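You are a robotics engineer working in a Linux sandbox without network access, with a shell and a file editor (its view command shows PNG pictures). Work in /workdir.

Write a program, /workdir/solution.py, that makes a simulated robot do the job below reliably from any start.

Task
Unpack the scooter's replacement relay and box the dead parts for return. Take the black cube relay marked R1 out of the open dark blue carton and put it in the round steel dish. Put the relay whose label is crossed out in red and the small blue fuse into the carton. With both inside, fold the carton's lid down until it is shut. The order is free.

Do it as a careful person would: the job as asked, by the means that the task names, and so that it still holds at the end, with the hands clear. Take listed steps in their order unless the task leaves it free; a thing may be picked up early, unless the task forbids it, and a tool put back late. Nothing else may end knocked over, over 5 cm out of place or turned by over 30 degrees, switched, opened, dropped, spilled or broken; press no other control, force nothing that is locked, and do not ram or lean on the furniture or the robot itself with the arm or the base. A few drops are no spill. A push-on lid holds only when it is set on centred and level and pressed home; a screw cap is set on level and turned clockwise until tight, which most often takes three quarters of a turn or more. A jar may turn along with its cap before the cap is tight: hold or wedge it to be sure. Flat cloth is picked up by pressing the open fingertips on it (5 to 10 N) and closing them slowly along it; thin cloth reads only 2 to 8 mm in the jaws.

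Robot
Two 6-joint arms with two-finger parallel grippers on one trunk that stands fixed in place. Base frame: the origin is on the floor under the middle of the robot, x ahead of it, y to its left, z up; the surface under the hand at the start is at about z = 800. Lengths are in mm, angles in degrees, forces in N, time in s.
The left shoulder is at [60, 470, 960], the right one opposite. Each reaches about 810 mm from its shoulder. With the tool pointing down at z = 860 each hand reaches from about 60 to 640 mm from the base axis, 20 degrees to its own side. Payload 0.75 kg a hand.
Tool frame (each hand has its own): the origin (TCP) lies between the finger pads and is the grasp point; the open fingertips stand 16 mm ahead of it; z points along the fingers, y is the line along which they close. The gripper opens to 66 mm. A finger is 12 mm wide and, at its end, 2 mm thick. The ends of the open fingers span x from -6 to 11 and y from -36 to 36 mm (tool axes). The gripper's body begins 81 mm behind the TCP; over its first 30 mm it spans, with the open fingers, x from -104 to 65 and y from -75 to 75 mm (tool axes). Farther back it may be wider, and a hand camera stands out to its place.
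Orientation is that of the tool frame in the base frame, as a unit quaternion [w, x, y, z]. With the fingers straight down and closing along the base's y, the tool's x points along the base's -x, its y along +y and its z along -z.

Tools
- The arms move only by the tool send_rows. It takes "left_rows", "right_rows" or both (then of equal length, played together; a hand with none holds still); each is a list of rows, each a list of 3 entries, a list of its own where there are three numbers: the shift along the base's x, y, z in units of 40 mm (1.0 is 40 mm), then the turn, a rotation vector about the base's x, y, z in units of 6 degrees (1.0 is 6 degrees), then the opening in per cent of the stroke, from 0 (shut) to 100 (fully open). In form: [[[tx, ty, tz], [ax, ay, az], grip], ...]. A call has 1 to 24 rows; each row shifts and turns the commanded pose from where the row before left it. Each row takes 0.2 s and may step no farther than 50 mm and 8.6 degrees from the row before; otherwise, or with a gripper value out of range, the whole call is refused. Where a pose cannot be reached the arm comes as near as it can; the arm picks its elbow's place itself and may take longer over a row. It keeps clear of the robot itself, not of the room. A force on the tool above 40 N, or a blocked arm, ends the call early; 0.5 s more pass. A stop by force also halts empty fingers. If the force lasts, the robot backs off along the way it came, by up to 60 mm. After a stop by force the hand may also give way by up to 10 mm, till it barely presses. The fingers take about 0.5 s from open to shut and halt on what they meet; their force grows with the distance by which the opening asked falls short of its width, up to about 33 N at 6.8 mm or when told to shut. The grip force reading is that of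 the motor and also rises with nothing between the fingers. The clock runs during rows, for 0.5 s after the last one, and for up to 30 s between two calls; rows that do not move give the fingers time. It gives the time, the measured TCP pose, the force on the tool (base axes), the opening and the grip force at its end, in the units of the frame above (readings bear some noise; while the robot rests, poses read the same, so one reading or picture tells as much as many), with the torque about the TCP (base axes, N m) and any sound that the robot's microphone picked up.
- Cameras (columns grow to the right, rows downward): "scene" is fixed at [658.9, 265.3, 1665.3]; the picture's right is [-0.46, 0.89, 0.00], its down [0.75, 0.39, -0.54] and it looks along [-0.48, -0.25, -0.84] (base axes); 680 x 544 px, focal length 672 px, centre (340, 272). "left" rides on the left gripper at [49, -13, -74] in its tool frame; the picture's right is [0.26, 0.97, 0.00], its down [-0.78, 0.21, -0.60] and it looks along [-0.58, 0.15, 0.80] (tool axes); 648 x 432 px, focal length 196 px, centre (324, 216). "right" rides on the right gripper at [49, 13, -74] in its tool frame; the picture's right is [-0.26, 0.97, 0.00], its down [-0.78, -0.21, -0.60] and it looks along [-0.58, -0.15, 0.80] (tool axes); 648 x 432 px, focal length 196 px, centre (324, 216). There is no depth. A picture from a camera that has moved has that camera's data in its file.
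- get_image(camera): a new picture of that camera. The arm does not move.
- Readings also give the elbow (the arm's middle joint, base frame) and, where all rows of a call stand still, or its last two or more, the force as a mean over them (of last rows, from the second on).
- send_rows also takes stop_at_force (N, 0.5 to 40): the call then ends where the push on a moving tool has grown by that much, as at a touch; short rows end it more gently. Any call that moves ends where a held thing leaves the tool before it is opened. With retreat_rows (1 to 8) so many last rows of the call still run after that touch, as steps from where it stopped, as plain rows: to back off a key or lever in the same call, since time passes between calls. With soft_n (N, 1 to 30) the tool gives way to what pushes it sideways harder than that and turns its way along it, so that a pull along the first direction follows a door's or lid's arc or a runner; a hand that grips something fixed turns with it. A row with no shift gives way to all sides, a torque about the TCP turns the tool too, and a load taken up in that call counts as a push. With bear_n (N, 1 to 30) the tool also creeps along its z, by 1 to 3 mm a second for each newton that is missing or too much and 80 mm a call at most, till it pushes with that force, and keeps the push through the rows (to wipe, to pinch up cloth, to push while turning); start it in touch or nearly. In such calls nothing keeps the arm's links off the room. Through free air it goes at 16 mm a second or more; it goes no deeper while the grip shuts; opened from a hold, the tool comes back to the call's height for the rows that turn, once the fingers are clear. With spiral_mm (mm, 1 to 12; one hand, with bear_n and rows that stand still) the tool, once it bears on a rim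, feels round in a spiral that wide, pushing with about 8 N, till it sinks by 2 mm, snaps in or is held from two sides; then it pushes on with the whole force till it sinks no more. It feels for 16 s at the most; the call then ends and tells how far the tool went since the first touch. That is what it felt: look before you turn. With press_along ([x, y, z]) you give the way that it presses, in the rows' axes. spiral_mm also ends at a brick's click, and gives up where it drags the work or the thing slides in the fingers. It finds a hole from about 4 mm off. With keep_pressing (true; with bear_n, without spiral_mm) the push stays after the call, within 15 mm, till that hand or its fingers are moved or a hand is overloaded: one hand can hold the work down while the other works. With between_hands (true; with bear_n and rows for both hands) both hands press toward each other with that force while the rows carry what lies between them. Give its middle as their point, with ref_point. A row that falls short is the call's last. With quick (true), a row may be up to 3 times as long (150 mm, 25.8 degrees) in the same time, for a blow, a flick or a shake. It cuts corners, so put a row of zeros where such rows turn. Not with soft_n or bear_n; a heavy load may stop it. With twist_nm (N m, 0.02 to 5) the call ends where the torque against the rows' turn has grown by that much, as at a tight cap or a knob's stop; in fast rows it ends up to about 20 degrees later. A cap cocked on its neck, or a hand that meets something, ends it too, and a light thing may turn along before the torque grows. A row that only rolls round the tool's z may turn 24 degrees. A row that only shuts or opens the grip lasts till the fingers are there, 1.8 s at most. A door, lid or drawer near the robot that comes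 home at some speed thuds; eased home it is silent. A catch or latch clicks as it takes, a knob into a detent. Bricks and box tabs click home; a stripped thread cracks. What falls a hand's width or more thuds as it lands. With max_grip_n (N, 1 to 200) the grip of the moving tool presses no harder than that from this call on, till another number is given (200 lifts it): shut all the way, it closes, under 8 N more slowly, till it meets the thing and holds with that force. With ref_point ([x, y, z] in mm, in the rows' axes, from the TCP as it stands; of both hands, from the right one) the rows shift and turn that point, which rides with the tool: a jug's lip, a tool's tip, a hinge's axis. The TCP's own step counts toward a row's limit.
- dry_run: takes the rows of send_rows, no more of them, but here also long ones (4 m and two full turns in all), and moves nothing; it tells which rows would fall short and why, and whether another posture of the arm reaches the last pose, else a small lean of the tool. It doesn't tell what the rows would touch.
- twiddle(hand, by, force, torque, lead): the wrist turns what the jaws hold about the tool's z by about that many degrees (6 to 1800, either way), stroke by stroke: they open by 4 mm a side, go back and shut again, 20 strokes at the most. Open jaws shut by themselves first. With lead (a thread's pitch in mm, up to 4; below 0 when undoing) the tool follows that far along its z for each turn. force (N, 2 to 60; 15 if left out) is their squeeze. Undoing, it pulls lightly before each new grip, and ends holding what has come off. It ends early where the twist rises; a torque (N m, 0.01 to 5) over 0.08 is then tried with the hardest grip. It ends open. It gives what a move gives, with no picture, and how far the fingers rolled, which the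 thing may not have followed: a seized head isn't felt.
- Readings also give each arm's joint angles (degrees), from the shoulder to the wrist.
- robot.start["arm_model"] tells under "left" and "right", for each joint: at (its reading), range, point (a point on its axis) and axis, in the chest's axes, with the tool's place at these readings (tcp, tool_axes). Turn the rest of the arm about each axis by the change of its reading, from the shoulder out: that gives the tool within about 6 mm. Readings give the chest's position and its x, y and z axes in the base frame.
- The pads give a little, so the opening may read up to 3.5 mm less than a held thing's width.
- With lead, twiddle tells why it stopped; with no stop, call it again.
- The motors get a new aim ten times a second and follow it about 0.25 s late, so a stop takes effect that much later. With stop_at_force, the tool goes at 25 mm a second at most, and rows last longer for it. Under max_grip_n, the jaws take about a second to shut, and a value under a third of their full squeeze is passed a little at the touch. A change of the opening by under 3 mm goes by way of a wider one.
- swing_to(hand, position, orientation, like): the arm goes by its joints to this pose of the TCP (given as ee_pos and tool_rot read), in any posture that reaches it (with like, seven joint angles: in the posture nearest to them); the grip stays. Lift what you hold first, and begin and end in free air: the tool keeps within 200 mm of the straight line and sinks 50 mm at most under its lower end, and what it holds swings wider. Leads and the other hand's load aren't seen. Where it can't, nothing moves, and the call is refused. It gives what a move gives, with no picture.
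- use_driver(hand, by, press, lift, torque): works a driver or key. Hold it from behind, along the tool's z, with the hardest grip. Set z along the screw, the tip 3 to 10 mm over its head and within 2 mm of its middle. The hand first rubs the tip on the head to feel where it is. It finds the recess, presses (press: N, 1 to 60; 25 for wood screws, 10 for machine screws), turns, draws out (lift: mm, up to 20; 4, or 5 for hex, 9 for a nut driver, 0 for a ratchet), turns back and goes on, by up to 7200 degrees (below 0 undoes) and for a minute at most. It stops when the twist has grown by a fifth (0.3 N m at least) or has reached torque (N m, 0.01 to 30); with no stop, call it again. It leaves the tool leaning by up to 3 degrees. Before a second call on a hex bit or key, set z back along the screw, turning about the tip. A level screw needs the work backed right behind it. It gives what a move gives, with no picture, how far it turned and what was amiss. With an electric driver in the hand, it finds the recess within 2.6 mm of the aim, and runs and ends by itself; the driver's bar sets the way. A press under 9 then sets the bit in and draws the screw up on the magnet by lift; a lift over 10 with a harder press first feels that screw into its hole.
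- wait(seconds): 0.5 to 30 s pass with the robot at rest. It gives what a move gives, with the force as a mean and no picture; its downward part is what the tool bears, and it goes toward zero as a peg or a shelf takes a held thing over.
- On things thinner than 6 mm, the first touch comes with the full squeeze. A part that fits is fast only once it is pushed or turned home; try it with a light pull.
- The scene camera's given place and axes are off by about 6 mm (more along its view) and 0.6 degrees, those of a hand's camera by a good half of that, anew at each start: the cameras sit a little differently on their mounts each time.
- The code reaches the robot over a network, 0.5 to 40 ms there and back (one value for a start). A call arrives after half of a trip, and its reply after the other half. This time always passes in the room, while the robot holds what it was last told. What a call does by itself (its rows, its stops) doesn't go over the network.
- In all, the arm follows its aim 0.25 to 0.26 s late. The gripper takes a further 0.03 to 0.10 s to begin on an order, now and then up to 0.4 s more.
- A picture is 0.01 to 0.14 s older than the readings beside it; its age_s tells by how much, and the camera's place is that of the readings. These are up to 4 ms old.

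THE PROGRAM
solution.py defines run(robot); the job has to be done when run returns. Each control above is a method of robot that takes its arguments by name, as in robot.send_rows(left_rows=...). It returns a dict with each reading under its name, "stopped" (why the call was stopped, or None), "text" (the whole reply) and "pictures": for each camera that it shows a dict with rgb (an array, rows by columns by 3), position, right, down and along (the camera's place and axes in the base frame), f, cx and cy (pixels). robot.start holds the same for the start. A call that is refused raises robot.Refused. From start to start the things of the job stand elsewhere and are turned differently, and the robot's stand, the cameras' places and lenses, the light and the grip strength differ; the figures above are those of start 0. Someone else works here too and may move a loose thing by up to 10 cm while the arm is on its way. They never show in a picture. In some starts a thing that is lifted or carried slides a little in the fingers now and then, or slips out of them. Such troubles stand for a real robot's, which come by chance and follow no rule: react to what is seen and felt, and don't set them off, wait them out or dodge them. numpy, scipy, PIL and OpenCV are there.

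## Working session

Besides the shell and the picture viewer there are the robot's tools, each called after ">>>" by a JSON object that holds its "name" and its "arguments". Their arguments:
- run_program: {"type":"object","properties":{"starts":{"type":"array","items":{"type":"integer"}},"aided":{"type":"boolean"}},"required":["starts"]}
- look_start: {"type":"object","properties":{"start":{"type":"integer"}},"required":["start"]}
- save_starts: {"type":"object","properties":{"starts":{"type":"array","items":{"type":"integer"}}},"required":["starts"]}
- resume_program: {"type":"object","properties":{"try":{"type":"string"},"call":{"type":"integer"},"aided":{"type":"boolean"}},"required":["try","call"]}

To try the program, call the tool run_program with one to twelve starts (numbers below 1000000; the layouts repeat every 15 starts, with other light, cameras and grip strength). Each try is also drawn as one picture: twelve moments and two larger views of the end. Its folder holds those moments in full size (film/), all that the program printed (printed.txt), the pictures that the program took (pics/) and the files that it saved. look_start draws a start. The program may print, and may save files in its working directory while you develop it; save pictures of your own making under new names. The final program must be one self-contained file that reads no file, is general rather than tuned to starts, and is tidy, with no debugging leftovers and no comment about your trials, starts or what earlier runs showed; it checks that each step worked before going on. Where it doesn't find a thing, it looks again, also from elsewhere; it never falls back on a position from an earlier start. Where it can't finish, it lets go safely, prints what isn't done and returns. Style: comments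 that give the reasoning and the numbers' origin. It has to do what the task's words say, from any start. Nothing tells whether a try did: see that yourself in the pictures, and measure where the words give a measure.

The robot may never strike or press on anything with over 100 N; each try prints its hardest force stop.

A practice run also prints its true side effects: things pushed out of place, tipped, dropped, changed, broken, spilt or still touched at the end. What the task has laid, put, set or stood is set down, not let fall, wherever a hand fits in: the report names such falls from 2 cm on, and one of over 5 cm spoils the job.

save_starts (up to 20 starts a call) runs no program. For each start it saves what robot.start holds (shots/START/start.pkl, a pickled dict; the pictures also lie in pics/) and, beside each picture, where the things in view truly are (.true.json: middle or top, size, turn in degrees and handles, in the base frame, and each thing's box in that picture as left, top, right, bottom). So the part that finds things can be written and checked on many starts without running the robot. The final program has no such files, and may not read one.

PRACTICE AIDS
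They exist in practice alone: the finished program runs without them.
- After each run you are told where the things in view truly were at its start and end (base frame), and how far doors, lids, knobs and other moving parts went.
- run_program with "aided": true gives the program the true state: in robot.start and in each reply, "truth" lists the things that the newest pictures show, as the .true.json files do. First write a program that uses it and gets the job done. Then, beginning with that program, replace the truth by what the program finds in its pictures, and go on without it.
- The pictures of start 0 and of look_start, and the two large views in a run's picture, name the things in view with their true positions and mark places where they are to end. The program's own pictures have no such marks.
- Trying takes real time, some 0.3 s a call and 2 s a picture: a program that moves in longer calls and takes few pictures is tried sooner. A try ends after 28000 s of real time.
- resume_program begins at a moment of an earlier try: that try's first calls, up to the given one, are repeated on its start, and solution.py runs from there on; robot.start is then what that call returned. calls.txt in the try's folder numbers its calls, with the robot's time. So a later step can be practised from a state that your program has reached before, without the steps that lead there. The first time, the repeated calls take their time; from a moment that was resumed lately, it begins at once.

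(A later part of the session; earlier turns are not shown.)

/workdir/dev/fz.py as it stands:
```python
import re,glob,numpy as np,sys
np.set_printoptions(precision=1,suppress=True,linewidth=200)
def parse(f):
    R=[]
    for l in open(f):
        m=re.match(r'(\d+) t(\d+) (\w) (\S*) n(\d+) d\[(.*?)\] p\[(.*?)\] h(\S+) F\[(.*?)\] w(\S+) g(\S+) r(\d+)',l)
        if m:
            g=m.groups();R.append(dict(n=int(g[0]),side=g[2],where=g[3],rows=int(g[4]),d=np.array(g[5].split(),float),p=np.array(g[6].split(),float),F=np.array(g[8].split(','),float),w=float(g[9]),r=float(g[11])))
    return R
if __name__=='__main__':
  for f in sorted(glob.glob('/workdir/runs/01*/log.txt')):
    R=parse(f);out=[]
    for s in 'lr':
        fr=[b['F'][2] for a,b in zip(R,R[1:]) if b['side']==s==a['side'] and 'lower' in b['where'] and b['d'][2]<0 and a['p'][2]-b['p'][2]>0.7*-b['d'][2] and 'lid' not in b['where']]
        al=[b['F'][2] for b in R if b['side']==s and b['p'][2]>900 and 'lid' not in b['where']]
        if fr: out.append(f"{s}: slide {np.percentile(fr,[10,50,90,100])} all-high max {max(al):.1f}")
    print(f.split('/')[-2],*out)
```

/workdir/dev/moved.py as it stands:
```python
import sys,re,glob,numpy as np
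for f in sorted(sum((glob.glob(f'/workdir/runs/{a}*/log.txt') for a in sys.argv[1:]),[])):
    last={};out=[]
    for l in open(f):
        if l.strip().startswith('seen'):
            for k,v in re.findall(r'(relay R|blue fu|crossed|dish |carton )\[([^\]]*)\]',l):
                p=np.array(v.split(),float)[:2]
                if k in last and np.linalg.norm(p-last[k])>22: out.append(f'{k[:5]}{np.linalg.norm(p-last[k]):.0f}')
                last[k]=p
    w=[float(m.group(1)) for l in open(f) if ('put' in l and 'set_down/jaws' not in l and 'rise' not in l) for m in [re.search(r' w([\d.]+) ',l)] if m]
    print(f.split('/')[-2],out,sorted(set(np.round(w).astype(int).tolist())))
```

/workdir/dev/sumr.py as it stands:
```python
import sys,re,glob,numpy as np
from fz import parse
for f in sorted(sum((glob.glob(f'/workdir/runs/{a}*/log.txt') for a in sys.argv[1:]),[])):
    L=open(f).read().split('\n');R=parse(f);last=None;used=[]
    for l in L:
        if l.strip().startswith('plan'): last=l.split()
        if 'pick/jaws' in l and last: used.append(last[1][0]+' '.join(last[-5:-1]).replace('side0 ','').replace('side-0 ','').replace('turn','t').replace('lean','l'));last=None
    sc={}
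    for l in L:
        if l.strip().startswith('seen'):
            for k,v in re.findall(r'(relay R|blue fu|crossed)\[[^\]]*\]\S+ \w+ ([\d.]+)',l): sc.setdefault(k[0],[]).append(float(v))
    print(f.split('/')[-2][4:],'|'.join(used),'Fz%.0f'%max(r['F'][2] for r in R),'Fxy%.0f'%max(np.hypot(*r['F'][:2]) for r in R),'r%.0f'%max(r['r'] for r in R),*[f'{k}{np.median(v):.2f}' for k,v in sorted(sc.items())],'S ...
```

>>> {"name": "run_program", "arguments": {"starts": [3002,3005,3007,3008,3009,3010,3011,3012,3013], "aided": false}}

```text
start 3002: the program ran to its end; ended at 202 s after 214 calls; force stops 0; side effects: none; picture: runs/024_start3002/film.png
truly, at the start (base frame, mm): relay middle [340.0, 0.0, 824.0], turned -90.0 degrees; steel dish middle [307.0, 317.0, 812.0], turned -2.0 degrees; crossed-out relay middle [379.0, -224.0, 820.0], turned -45.0 degrees; controller carton top [340.0, 0.0, 804.0], turned -90.0 degrees; blown fuse middle [297.0, -180.0, 802.0], turned -90.0 degrees; controller carton middle [340.0, 0.0, 836.0], turned -90.0 degrees; carton lid middle [422.0, 0.0, 949.0], turned to 95.0 degrees (shut 0.0, open 170.0); blue ring lug middle [491.0, -126.0, 803.0], turned -85.0 degrees; relay middle [510.0, 0.0, 820.0], turned -40.0 degrees; relay middle [530.0, 130.0, 820.0], turned -76.0 degrees; green ring lug middle [525.0, -114.0, 803.0], turned -89.0 degrees; yellow ring lug middle [559.0, -102.0, 803.0], turned -93.0 degrees
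truly, at the end (base frame, mm): relay middle [303.0, 321.0, 824.0], turned -46.0 degrees; steel dish middle [307.0, 317.0, 812.0], turned -2.0 degrees; controller carton middle [338.0, 2.0, 836.0], turned -90.0 degrees; carton lid middle [338.0, 2.0, 874.0], turned to -0.0 degrees (shut 0.0, open 170.0); socket wrench middle [515.0, -334.0, 806.0], turned -82.0 degrees; lead battery middle [540.0, 340.0, 851.0], turned 2.0 degrees; right bench drawer middle [355.0, -290.0, 684.0], slid to 0.0 (shut 0.0, open 320.0); left bench drawer middle [355.0, 390.0, 684.0], slid to 0.0 (shut 0.0, open 320.0); blue ring lug middle [491.0, -126.0, 803.0], turned -85.0 degrees; red bench probe middle [528.0, 404.0, 805.0], turned -174.0 degrees; insulating tape middle [520.0, -490.0, 809.0], turned -90.0 degrees; relay middle [530.0, 130.0, 820.0], turned -76.0 degrees
truly, parts that move: carton lid turns from 0 (shut) to 170 (open) degrees: 95 at the start, -0 to 95.1 on the way, -0 at the end; left bench drawer slides from 0 (shut) to 320 (open) mm: 0 at the start, 0 to 0 on the way, 0 at the end; right bench drawer slides from 0 (shut) to 320 (open) mm: 0 at the start, 0 to 0 on the way, 0 at the end; relay test button slides from 0 (shut) to 4 (open) mm: -0 at the start, -0 to -0 on the way, -0 at the end
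The relay R1 is in its place.
The blue fuse is in its place.
The crossed-out relay is in its place.
The lid is shut.
calls 214 pics 36 cpu 27

start 3005: the program ran to its end; ended at 212 s after 223 calls; force stops 0; side effects: none; picture: runs/024_start3005/film.png
truly, at the start (base frame, mm): relay middle [390.0, 0.0, 824.0], turned -90.0 degrees; steel dish middle [367.0, 301.0, 812.0], turned 82.0 degrees; crossed-out relay middle [446.0, -219.0, 820.0], turned 90.0 degrees; controller carton top [390.0, 0.0, 804.0], turned -90.0 degrees; blown fuse middle [347.0, -180.0, 802.0], turned -90.0 degrees; controller carton middle [390.0, 0.0, 836.0], turned -90.0 degrees; carton lid middle [472.0, 0.0, 949.0], turned to 95.0 degrees (shut 0.0, open 170.0); blue ring lug middle [541.0, -126.0, 803.0], turned -85.0 degrees; green ring lug middle [575.0, -114.0, 803.0], turned -89.0 degrees; relay middle [560.0, 0.0, 820.0], turned -40.0 degrees; socket wrench middle [565.0, -334.0, 806.0], turned -82.0 degrees; yellow ring lug middle [609.0, -102.0, 803.0], turned -93.0 degrees; relay middle [580.0, 130.0, 820.0], turned -76.0 degrees
truly, at the end (base frame, mm): relay middle [368.0, 304.0, 824.0], turned -91.0 degrees; steel dish middle [368.0, 301.0, 812.0], turned 82.0 degrees; controller carton middle [388.0, 3.0, 836.0], turned -90.0 degrees; carton lid middle [388.0, 3.0, 874.0], turned to -0.0 degrees (shut 0.0, open 170.0); right bench drawer middle [405.0, -290.0, 684.0], slid to 0.0 (shut 0.0, open 320.0); socket wrench middle [565.0, -334.0, 806.0], turned -82.0 degrees; lead battery middle [590.0, 340.0, 851.0], turned 2.0 degrees; left bench drawer middle [405.0, 390.0, 684.0], slid to 0.0 (shut 0.0, open 320.0)
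truly, parts that move: carton lid turns from 0 (shut) to 170 (open) degrees: 95 at the start, -0 to 95 on the way, -0 at the end; left bench drawer slides from 0 (shut) to 320 (open) mm: 0 at the start, 0 to 0 on the way, 0 at the end; right bench drawer slides from 0 (shut) to 320 (open) mm: 0 at the start, 0 to 0 on the way, 0 at the end; tester power switch turns from -16 (shut) to 16 (open) degrees: -16 at the start, -16 to -16 on the way, -16 at the end; relay test button slides from 0 (shut) to 4 (open) mm: -0 at the start, -0 to -0 on the way, -0 at the end
The relay R1 is in its place.
The blue fuse is in its place.
The crossed-out relay is in its place.
The lid is shut.
calls 223 pics 34 cpu 28

start 3007: the program ran to its end; ended at 215 s after 218 calls; force stops 0; side effects: none; picture: runs/024_start3007/film.png
truly, at the start (base frame, mm): relay middle [340.0, 50.0, 824.0], turned -90.0 degrees; steel dish middle [347.0, 288.0, 812.0], turned 73.0 degrees; crossed-out relay middle [417.0, -114.0, 820.0], turned 125.0 degrees; controller carton top [340.0, 50.0, 804.0], turned -90.0 degrees; blown fuse middle [297.0, -130.0, 802.0], turned -90.0 degrees; controller carton middle [340.0, 50.0, 836.0], turned -90.0 degrees; carton lid middle [422.0, 50.0, 949.0], turned to 95.0 degrees (shut 0.0, open 170.0); blue ring lug middle [491.0, -76.0, 803.0], turned -85.0 degrees; relay middle [510.0, 50.0, 820.0], turned -40.0 degrees; green ring lug middle [525.0, -64.0, 803.0], turned -89.0 degrees; relay middle [530.0, 180.0, 820.0], turned -76.0 degrees; yellow ring lug middle [559.0, -52.0, 803.0], turned -93.0 degrees
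truly, at the end (base frame, mm): relay middle [347.0, 291.0, 824.0], turned -90.0 degrees; steel dish middle [347.0, 288.0, 812.0], turned 73.0 degrees; controller carton middle [337.0, 57.0, 836.0], turned -90.0 degrees; carton lid middle [337.0, 57.0, 874.0], turned to -0.0 degrees (shut 0.0, open 170.0); socket wrench middle [515.0, -284.0, 806.0], turned -82.0 degrees; lead battery middle [540.0, 390.0, 851.0], turned 2.0 degrees; right bench drawer middle [355.0, -240.0, 684.0], slid to 0.0 (shut 0.0, open 320.0); insulating tape middle [520.0, -440.0, 809.0], turned -90.0 degrees; relay middle [530.0, 180.0, 820.0], turned -76.0 degrees; left bench drawer middle [355.0, 440.0, 684.0], slid to 0.0 (shut 0.0, open 320.0); red bench probe middle [528.0, 454.0, 805.0], turned -174.0 degrees; blue ring lug middle [491.0, -76.0, 803.0], turned -85.0 degrees
truly, parts that move: carton lid turns from 0 (shut) to 170 (open) degrees: 95 at the start, -0 to 95 on the way, -0 at the end; left bench drawer slides from 0 (shut) to 320 (open) mm: 0 at the start, 0 to 0 on the way, 0 at the end; right bench drawer slides from 0 (shut) to 320 (open) mm: 0 at the start, 0 to 0 on the way, 0 at the end; tester power switch turns from -16 (shut) to 16 (open) degrees: -16 at the start, -16 to -16 on the way, -16 at the end; relay test button slides from 0 (shut) to 4 (open) mm: -0 at the start, -0 to -0 on the way, -0 at the end
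The relay R1 is in its place.
The blue fuse is in its place.
The crossed-out relay is in its place.
The lid is shut.
calls 218 pics 37 cpu 29

start 3008: the program ran to its end; ended at 215 s after 223 calls; force stops 0; side effects: none; picture: runs/024_start3008/film.png
truly, at the start (base frame, mm): relay middle [390.0, 50.0, 824.0], turned -90.0 degrees; steel dish middle [357.0, 339.0, 812.0], turned 21.0 degrees; crossed-out relay middle [446.0, -279.0, 820.0], turned -101.0 degrees; controller carton top [390.0, 50.0, 804.0], turned -90.0 degrees; blown fuse middle [347.0, -130.0, 802.0], turned -90.0 degrees; controller carton middle [390.0, 50.0, 836.0], turned -90.0 degrees; carton lid middle [472.0, 50.0, 949.0], turned to 95.0 degrees (shut 0.0, open 170.0); relay middle [580.0, 180.0, 820.0], turned -76.0 degrees; relay middle [560.0, 50.0, 820.0], turned -40.0 degrees; blue ring lug middle [541.0, -76.0, 803.0], turned -85.0 degrees
truly, at the end (base frame, mm): relay middle [353.0, 340.0, 824.0], turned -45.0 degrees; steel dish middle [357.0, 339.0, 812.0], turned 21.0 degrees; controller carton middle [389.0, 52.0, 836.0], turned -90.0 degrees; carton lid middle [389.0, 52.0, 874.0], turned to -0.0 degrees (shut 0.0, open 170.0); socket wrench middle [565.0, -284.0, 806.0], turned -81.0 degrees; right bench drawer middle [405.0, -240.0, 684.0], slid to 0.0 (shut 0.0, open 320.0); lead battery middle [590.0, 390.0, 851.0], turned 2.0 degrees
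truly, parts that move: carton lid turns from 0 (shut) to 170 (open) degrees: 95 at the start, -0 to 95 on the way, -0 at the end; left bench drawer slides from 0 (shut) to 320 (open) mm: 0 at the start, 0 to 0 on the way, 0 at the end; right bench drawer slides from 0 (shut) to 320 (open) mm: 0 at the start, 0 to 0 on the way, 0 at the end; tester power switch turns from -16 (shut) to 16 (open) degrees: -16 at the start, -16 to -16 on the way, -16 at the end; relay test button slides from 0 (shut) to 4 (open) mm: -0 at the start, -0 to -0 on the way, -0 at the end
The relay R1 is in its place.
The blue fuse is in its place.
The crossed-out relay is in its place.
The lid is shut.
calls 223 pics 37 cpu 28

start 3009: the program ran to its end; ended at 206 s after 212 calls; force stops 0; side effects: none; picture: runs/024_start3009/film.png
truly, at the start (base frame, mm): relay middle [340.0, 0.0, 824.0], turned -90.0 degrees; steel dish middle [362.0, 307.0, 812.0], turned -2.0 degrees; crossed-out relay middle [355.0, -253.0, 820.0], turned -12.0 degrees; controller carton top [340.0, 0.0, 804.0], turned -90.0 degrees; blown fuse middle [297.0, -180.0, 802.0], turned -90.0 degrees; controller carton middle [340.0, 0.0, 836.0], turned -90.0 degrees; carton lid middle [422.0, 0.0, 949.0], turned to 95.0 degrees (shut 0.0, open 170.0); relay middle [510.0, 0.0, 820.0], turned -40.0 degrees; blue ring lug middle [491.0, -126.0, 803.0], turned -85.0 degrees; relay middle [530.0, 130.0, 820.0], turned -76.0 degrees; green ring lug middle [525.0, -114.0, 803.0], turned -89.0 degrees; yellow ring lug middle [559.0, -102.0, 803.0], turned -93.0 degrees
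truly, at the end (base frame, mm): relay middle [363.0, 310.0, 824.0], turned -45.0 degrees; steel dish middle [362.0, 307.0, 812.0], turned -2.0 degrees; controller carton middle [338.0, 2.0, 836.0], turned -90.0 degrees; carton lid middle [338.0, 2.0, 874.0], turned to -0.0 degrees (shut 0.0, open 170.0); lead battery middle [540.0, 340.0, 851.0], turned 2.0 degrees; socket wrench middle [515.0, -334.0, 806.0], turned -82.0 degrees; right bench drawer middle [355.0, -290.0, 684.0], slid to 0.0 (shut 0.0, open 320.0); left bench drawer middle [355.0, 390.0, 684.0], slid to 0.0 (shut 0.0, open 320.0); red bench probe middle [528.0, 404.0, 805.0], turned -174.0 degrees; blue ring lug middle [491.0, -126.0, 803.0], turned -85.0 degrees; insulating tape middle [520.0, -490.0, 809.0], turned -90.0 degrees; relay middle [530.0, 130.0, 820.0], turned -76.0 degrees
truly, parts that move: carton lid turns from 0 (shut) to 170 (open) degrees: 95 at the start, -0 to 95 on the way, -0 at the end; left bench drawer slides from 0 (shut) to 320 (open) mm: 0 at the start, 0 to 0 on the way, 0 at the end; right bench drawer slides from 0 (shut) to 320 (open) mm: 0 at the start, 0 to 0 on the way, 0 at the end
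The relay R1 is in its place.
The blue fuse is in its place.
The crossed-out relay is in its place.
The lid is shut.
calls 212 pics 35 cpu 26

start 3010: the program ran to its end; ended at 194 s after 206 calls; force stops 0; side effects: none; picture: runs/024_start3010/film.png
truly, at the start (base frame, mm): relay middle [340.0, 50.0, 824.0], turned -90.0 degrees; steel dish middle [298.0, 302.0, 812.0], turned 126.0 degrees; crossed-out relay middle [448.0, -182.0, 820.0], turned 10.0 degrees; controller carton top [340.0, 50.0, 804.0], turned -90.0 degrees; blown fuse middle [297.0, -130.0, 802.0], turned -90.0 degrees; controller carton middle [340.0, 50.0, 836.0], turned -90.0 degrees; carton lid middle [422.0, 50.0, 949.0], turned to 95.0 degrees (shut 0.0, open 170.0); relay middle [510.0, 50.0, 820.0], turned -40.0 degrees; relay middle [530.0, 180.0, 820.0], turned -76.0 degrees; blue ring lug middle [491.0, -76.0, 803.0], turned -85.0 degrees; green ring lug middle [525.0, -64.0, 803.0], turned -89.0 degrees
truly, at the end (base frame, mm): relay middle [299.0, 306.0, 824.0], turned -88.0 degrees; steel dish middle [298.0, 302.0, 812.0], turned 126.0 degrees; controller carton middle [337.0, 55.0, 836.0], turned -90.0 degrees; carton lid middle [337.0, 55.0, 874.0], turned to -0.0 degrees (shut 0.0, open 170.0); socket wrench middle [515.0, -284.0, 806.0], turned -82.0 degrees; lead battery middle [540.0, 390.0, 851.0], turned 2.0 degrees; right bench drawer middle [355.0, -240.0, 684.0], slid to 0.0 (shut 0.0, open 320.0); insulating tape middle [520.0, -440.0, 809.0], turned -90.0 degrees; relay middle [530.0, 180.0, 820.0], turned -76.0 degrees; left bench drawer middle [355.0, 440.0, 684.0], slid to 0.0 (shut 0.0, open 320.0); red bench probe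 middle [528.0, 454.0, 805.0], turned -174.0 degrees; blue ring lug middle [491.0, -76.0, 803.0], turned -85.0 degrees
truly, parts that move: carton lid turns from 0 (shut) to 170 (open) degrees: 95 at the start, -0 to 95 on the way, -0 at the end; left bench drawer slides from 0 (shut) to 320 (open) mm: 0 at the start, 0 to 0 on the way, 0 at the end; right bench drawer slides from 0 (shut) to 320 (open) mm: 0 at the start, 0 to 0 on the way, 0 at the end; tester power switch turns from -16 (shut) to 16 (open) degrees: -16 at the start, -16 to -16 on the way, -16 at the end
The relay R1 is in its place.
The blue fuse is in its place.
The crossed-out relay is in its place.
The lid is shut.
calls 206 pics 35 cpu 28

start 3011: the program ran to its end; ended at 224 s after 230 calls; force stops 0; side effects: none; picture: runs/024_start3011/film.png
truly, at the start (base frame, mm): relay middle [390.0, 50.0, 824.0], turned -90.0 degrees; steel dish middle [388.0, 290.0, 812.0], turned -88.0 degrees; crossed-out relay middle [430.0, -209.0, 820.0], turned -51.0 degrees; controller carton top [390.0, 50.0, 804.0], turned -90.0 degrees; blown fuse middle [347.0, -130.0, 802.0], turned -90.0 degrees; controller carton middle [390.0, 50.0, 836.0], turned -90.0 degrees; carton lid middle [472.0, 50.0, 949.0], turned to 95.0 degrees (shut 0.0, open 170.0); blue ring lug middle [541.0, -76.0, 803.0], turned -85.0 degrees; relay middle [560.0, 50.0, 820.0], turned -40.0 degrees; green ring lug middle [575.0, -64.0, 803.0], turned -89.0 degrees
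truly, at the end (base frame, mm): relay middle [388.0, 292.0, 824.0], turned -90.0 degrees; steel dish middle [387.0, 291.0, 812.0], turned -88.0 degrees; controller carton middle [387.0, 53.0, 836.0], turned -90.0 degrees; carton lid middle [387.0, 53.0, 874.0], turned to -0.0 degrees (shut 0.0, open 170.0); socket wrench middle [565.0, -284.0, 806.0], turned -82.0 degrees; right bench drawer middle [405.0, -240.0, 684.0], slid to 0.0 (shut 0.0, open 320.0); lead battery middle [590.0, 390.0, 851.0], turned 2.0 degrees
truly, parts that move: carton lid turns from 0 (shut) to 170 (open) degrees: 95 at the start, -0 to 95 on the way, -0 at the end; right bench drawer slides from 0 (shut) to 320 (open) mm: 0 at the start, 0 to 0 on the way, 0 at the end; left bench drawer slides from 0 (shut) to 320 (open) mm: 0 at the start, 0 to 0 on the way, 0 at the end; tester power switch turns from -16 (shut) to 16 (open) degrees: -16 at the start, -16 to -16 on the way, -16 at the end; relay test button slides from 0 (shut) to 4 (open) mm: -0 at the start, -0 to -0 on the way, -0 at the end
The relay R1 is in its place.
The blue fuse is in its place.
The crossed-out relay is in its place.
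The lid is shut.
calls 230 pics 35 cpu 27

start 3012: the program ran to its end; ended at 211 s after 217 calls; force stops 0; side effects: none; picture: runs/024_start3012/film.png
truly, at the start (base frame, mm): relay middle [340.0, 0.0, 824.0], turned -90.0 degrees; steel dish middle [336.0, 223.0, 812.0], turned 6.0 degrees; crossed-out relay middle [445.0, -176.0, 820.0], turned -93.0 degrees; controller carton top [340.0, 0.0, 804.0], turned -90.0 degrees; blown fuse middle [297.0, -180.0, 802.0], turned -90.0 degrees; controller carton middle [340.0, 0.0, 836.0], turned -90.0 degrees; carton lid middle [422.0, 0.0, 949.0], turned to 95.0 degrees (shut 0.0, open 170.0); relay middle [510.0, 0.0, 820.0], turned -40.0 degrees; relay middle [530.0, 130.0, 820.0], turned -76.0 degrees; blue ring lug middle [491.0, -126.0, 803.0], turned -85.0 degrees; green ring lug middle [525.0, -114.0, 803.0], turned -89.0 degrees
truly, at the end (base frame, mm): relay middle [337.0, 226.0, 824.0], turned -89.0 degrees; steel dish middle [335.0, 224.0, 812.0], turned 6.0 degrees; controller carton middle [336.0, -2.0, 836.0], turned -90.0 degrees; carton lid middle [336.0, -2.0, 874.0], turned to -0.0 degrees (shut 0.0, open 170.0); socket wrench middle [515.0, -334.0, 806.0], turned -82.0 degrees; lead battery middle [540.0, 340.0, 851.0], turned 2.0 degrees; right bench drawer middle [355.0, -290.0, 684.0], slid to 0.0 (shut 0.0, open 320.0); blue ring lug middle [491.0, -126.0, 803.0], turned -85.0 degrees; left bench drawer middle [355.0, 390.0, 684.0], slid to 0.0 (shut 0.0, open 320.0); red bench probe middle [528.0, 404.0, 805.0], turned -174.0 degrees; insulating tape middle [520.0, -490.0, 809.0], turned -90.0 degrees; green ring lug middle [525.0, -114.0, 803.0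], turned -89.0 degrees; blue phase wire middle [573.0, -229.0, 804.0]; relay middle [530.0, 130.0, 820.0], turned -76.0 degrees
truly, parts that move: carton lid turns from 0 (shut) to 170 (open) degrees: 95 at the start, -0 to 95.1 on the way, -0 at the end; left bench drawer slides from 0 (shut) to 320 (open) mm: 0 at the start, 0 to 0 on the way, 0 at the end; right bench drawer slides from 0 (shut) to 320 (open) mm: 0 at the start, 0 to 0 on the way, 0 at the end; tester power switch turns from -16 (shut) to 16 (open) degrees: -16 at the start, -16 to -16 on the way, -16 at the end; relay test button slides from 0 (shut) to 4 (open) mm: -0 at the start, -0 to -0 on the way, -0 at the end
The relay R1 is in its place.
The blue fuse is in its place.
The crossed-out relay is in its place.
The lid is shut.
calls 217 pics 35 cpu 25

start 3013: the program ran to its end; ended at 206 s after 216 calls; force stops 0; side effects: none; picture: runs/024_start3013/film.png
truly, at the start (base frame, mm): relay middle [390.0, 0.0, 824.0], turned -90.0 degrees; steel dish middle [364.0, 204.0, 812.0], turned 17.0 degrees; crossed-out relay middle [425.0, -198.0, 820.0], turned 110.0 degrees; controller carton top [390.0, 0.0, 804.0], turned -90.0 degrees; blown fuse middle [347.0, -180.0, 802.0], turned -90.0 degrees; controller carton middle [390.0, 0.0, 836.0], turned -90.0 degrees; carton lid middle [472.0, 0.0, 949.0], turned to 95.0 degrees (shut 0.0, open 170.0); blue ring lug middle [541.0, -126.0, 803.0], turned -85.0 degrees; relay middle [560.0, 0.0, 820.0], turned -40.0 degrees; relay middle [580.0, 130.0, 820.0], turned -76.0 degrees; green ring lug middle [575.0, -114.0, 803.0], turned -89.0 degrees
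truly, at the end (base frame, mm): relay middle [366.0, 205.0, 824.0], turned -91.0 degrees; steel dish middle [363.0, 205.0, 812.0], turned 17.0 degrees; controller carton middle [388.0, -2.0, 836.0], turned -90.0 degrees; carton lid middle [388.0, -2.0, 874.0], turned to -0.0 degrees (shut 0.0, open 170.0); socket wrench middle [565.0, -334.0, 806.0], turned -82.0 degrees; right bench drawer middle [405.0, -290.0, 684.0], slid to 0.0 (shut 0.0, open 320.0); lead battery middle [590.0, 340.0, 851.0], turned 2.0 degrees; left bench drawer middle [405.0, 390.0, 684.0], slid to 0.0 (shut 0.0, open 320.0)
truly, parts that move: carton lid turns from 0 (shut) to 170 (open) degrees: 95 at the start, -0 to 95 on the way, -0 at the end; left bench drawer slides from 0 (shut) to 320 (open) mm: 0 at the start, 0 to 0 on the way, 0 at the end; right bench drawer slides from 0 (shut) to 320 (open) mm: 0 at the start, 0 to 0 on the way, 0 at the end; tester power switch turns from -16 (shut) to 16 (open) degrees: -16 at the start, -16 to -16 on the way, -16 at the end
The relay R1 is in its place.
The blue fuse is in its place.
The crossed-out relay is in its place.
The lid is shut.
calls 216 pics 33 cpu 28
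```

```bash
cd /workdir/dev && python sumr.py 024; python moved.py 024
```

```text
start3002 lc0.8 l5 t90|rc0.2 l0 t-180|rc1.9 l15 t0 Fz22 Fxy25 r574 b0.83 c0.87 r0.84 SB 0
start3005 lc2.7 l20 t90|rc1.4 l0 t-180|rc2.8 l15 t-90 Fz18 Fxy28 r582 b0.86 c0.91 r0.85 SB 0
start3007 lc0.5 l5 t90|rc2.7 l0 t-180|rc7.5 l15 t0 Fz18 Fxy31 r584 b0.85 c0.88 r0.85 SB 0
start3008 lc0.5 l5 t90|rc10.8 l5 t-180|rc13.0 l-25 t90 Fz16 Fxy30 r600 b0.83 c0.86 r0.85 SB 0
start3009 lc0.7 l5 t90|rc0.2 l0 t-180|rc1.3 l15 t0 Fz20 Fxy26 r572 b0.88 c0.88 r0.84 SB 0
start3010 lc0.5 l5 t90|rc1.9 l0 t-180|rc5.4 l0 t0 Fz22 Fxy23 r585 b0.84 c0.89 r0.88 SB 0
start3011 lc0.5 l5 t90|rc10.0 l5 t-180|rc12.8 l20 t-180 Fz16 Fxy29 r595 b0.83 c0.86 r0.87 SB 0
start3012 lc0.9 l10 t90|rc0.1 l0 t-180|rc2.4 l15 t-90 Fz24 Fxy27 r568 b0.82 c0.88 r0.87 SB 0
start3013 lc2.6 l20 t90|rc1.3 l5 t180|rc2.6 l15 t-90 Fz18 Fxy29 r580 b0.86 c0.90 r0.86 SB 0
024_start3002 ['relay322', 'blue 152', 'cross233'] [18, 28, 30]
024_start3005 ['relay304', 'blue 159', 'cross239'] [18, 28]
024_start3007 ['relay241', 'blue 156', 'cross192'] [18, 28, 30]
024_start3008 ['relay292', 'blue 157', 'cross345'] [18, 28]
024_start3009 ['relay310', 'blue 154', 'cross276'] [18, 28, 30]
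024_start3010 ['relay260', 'blue 161', 'cross245'] [18, 28, 30]
024_start3011 ['relay242', 'blue 157', 'cross274'] [18, 28, 30]
024_start3012 ['relay226', 'blue 165', 'cross220'] [18, 28]
024_start3013 ['relay206', 'blue 154', 'cross212'] [18, 28]
```

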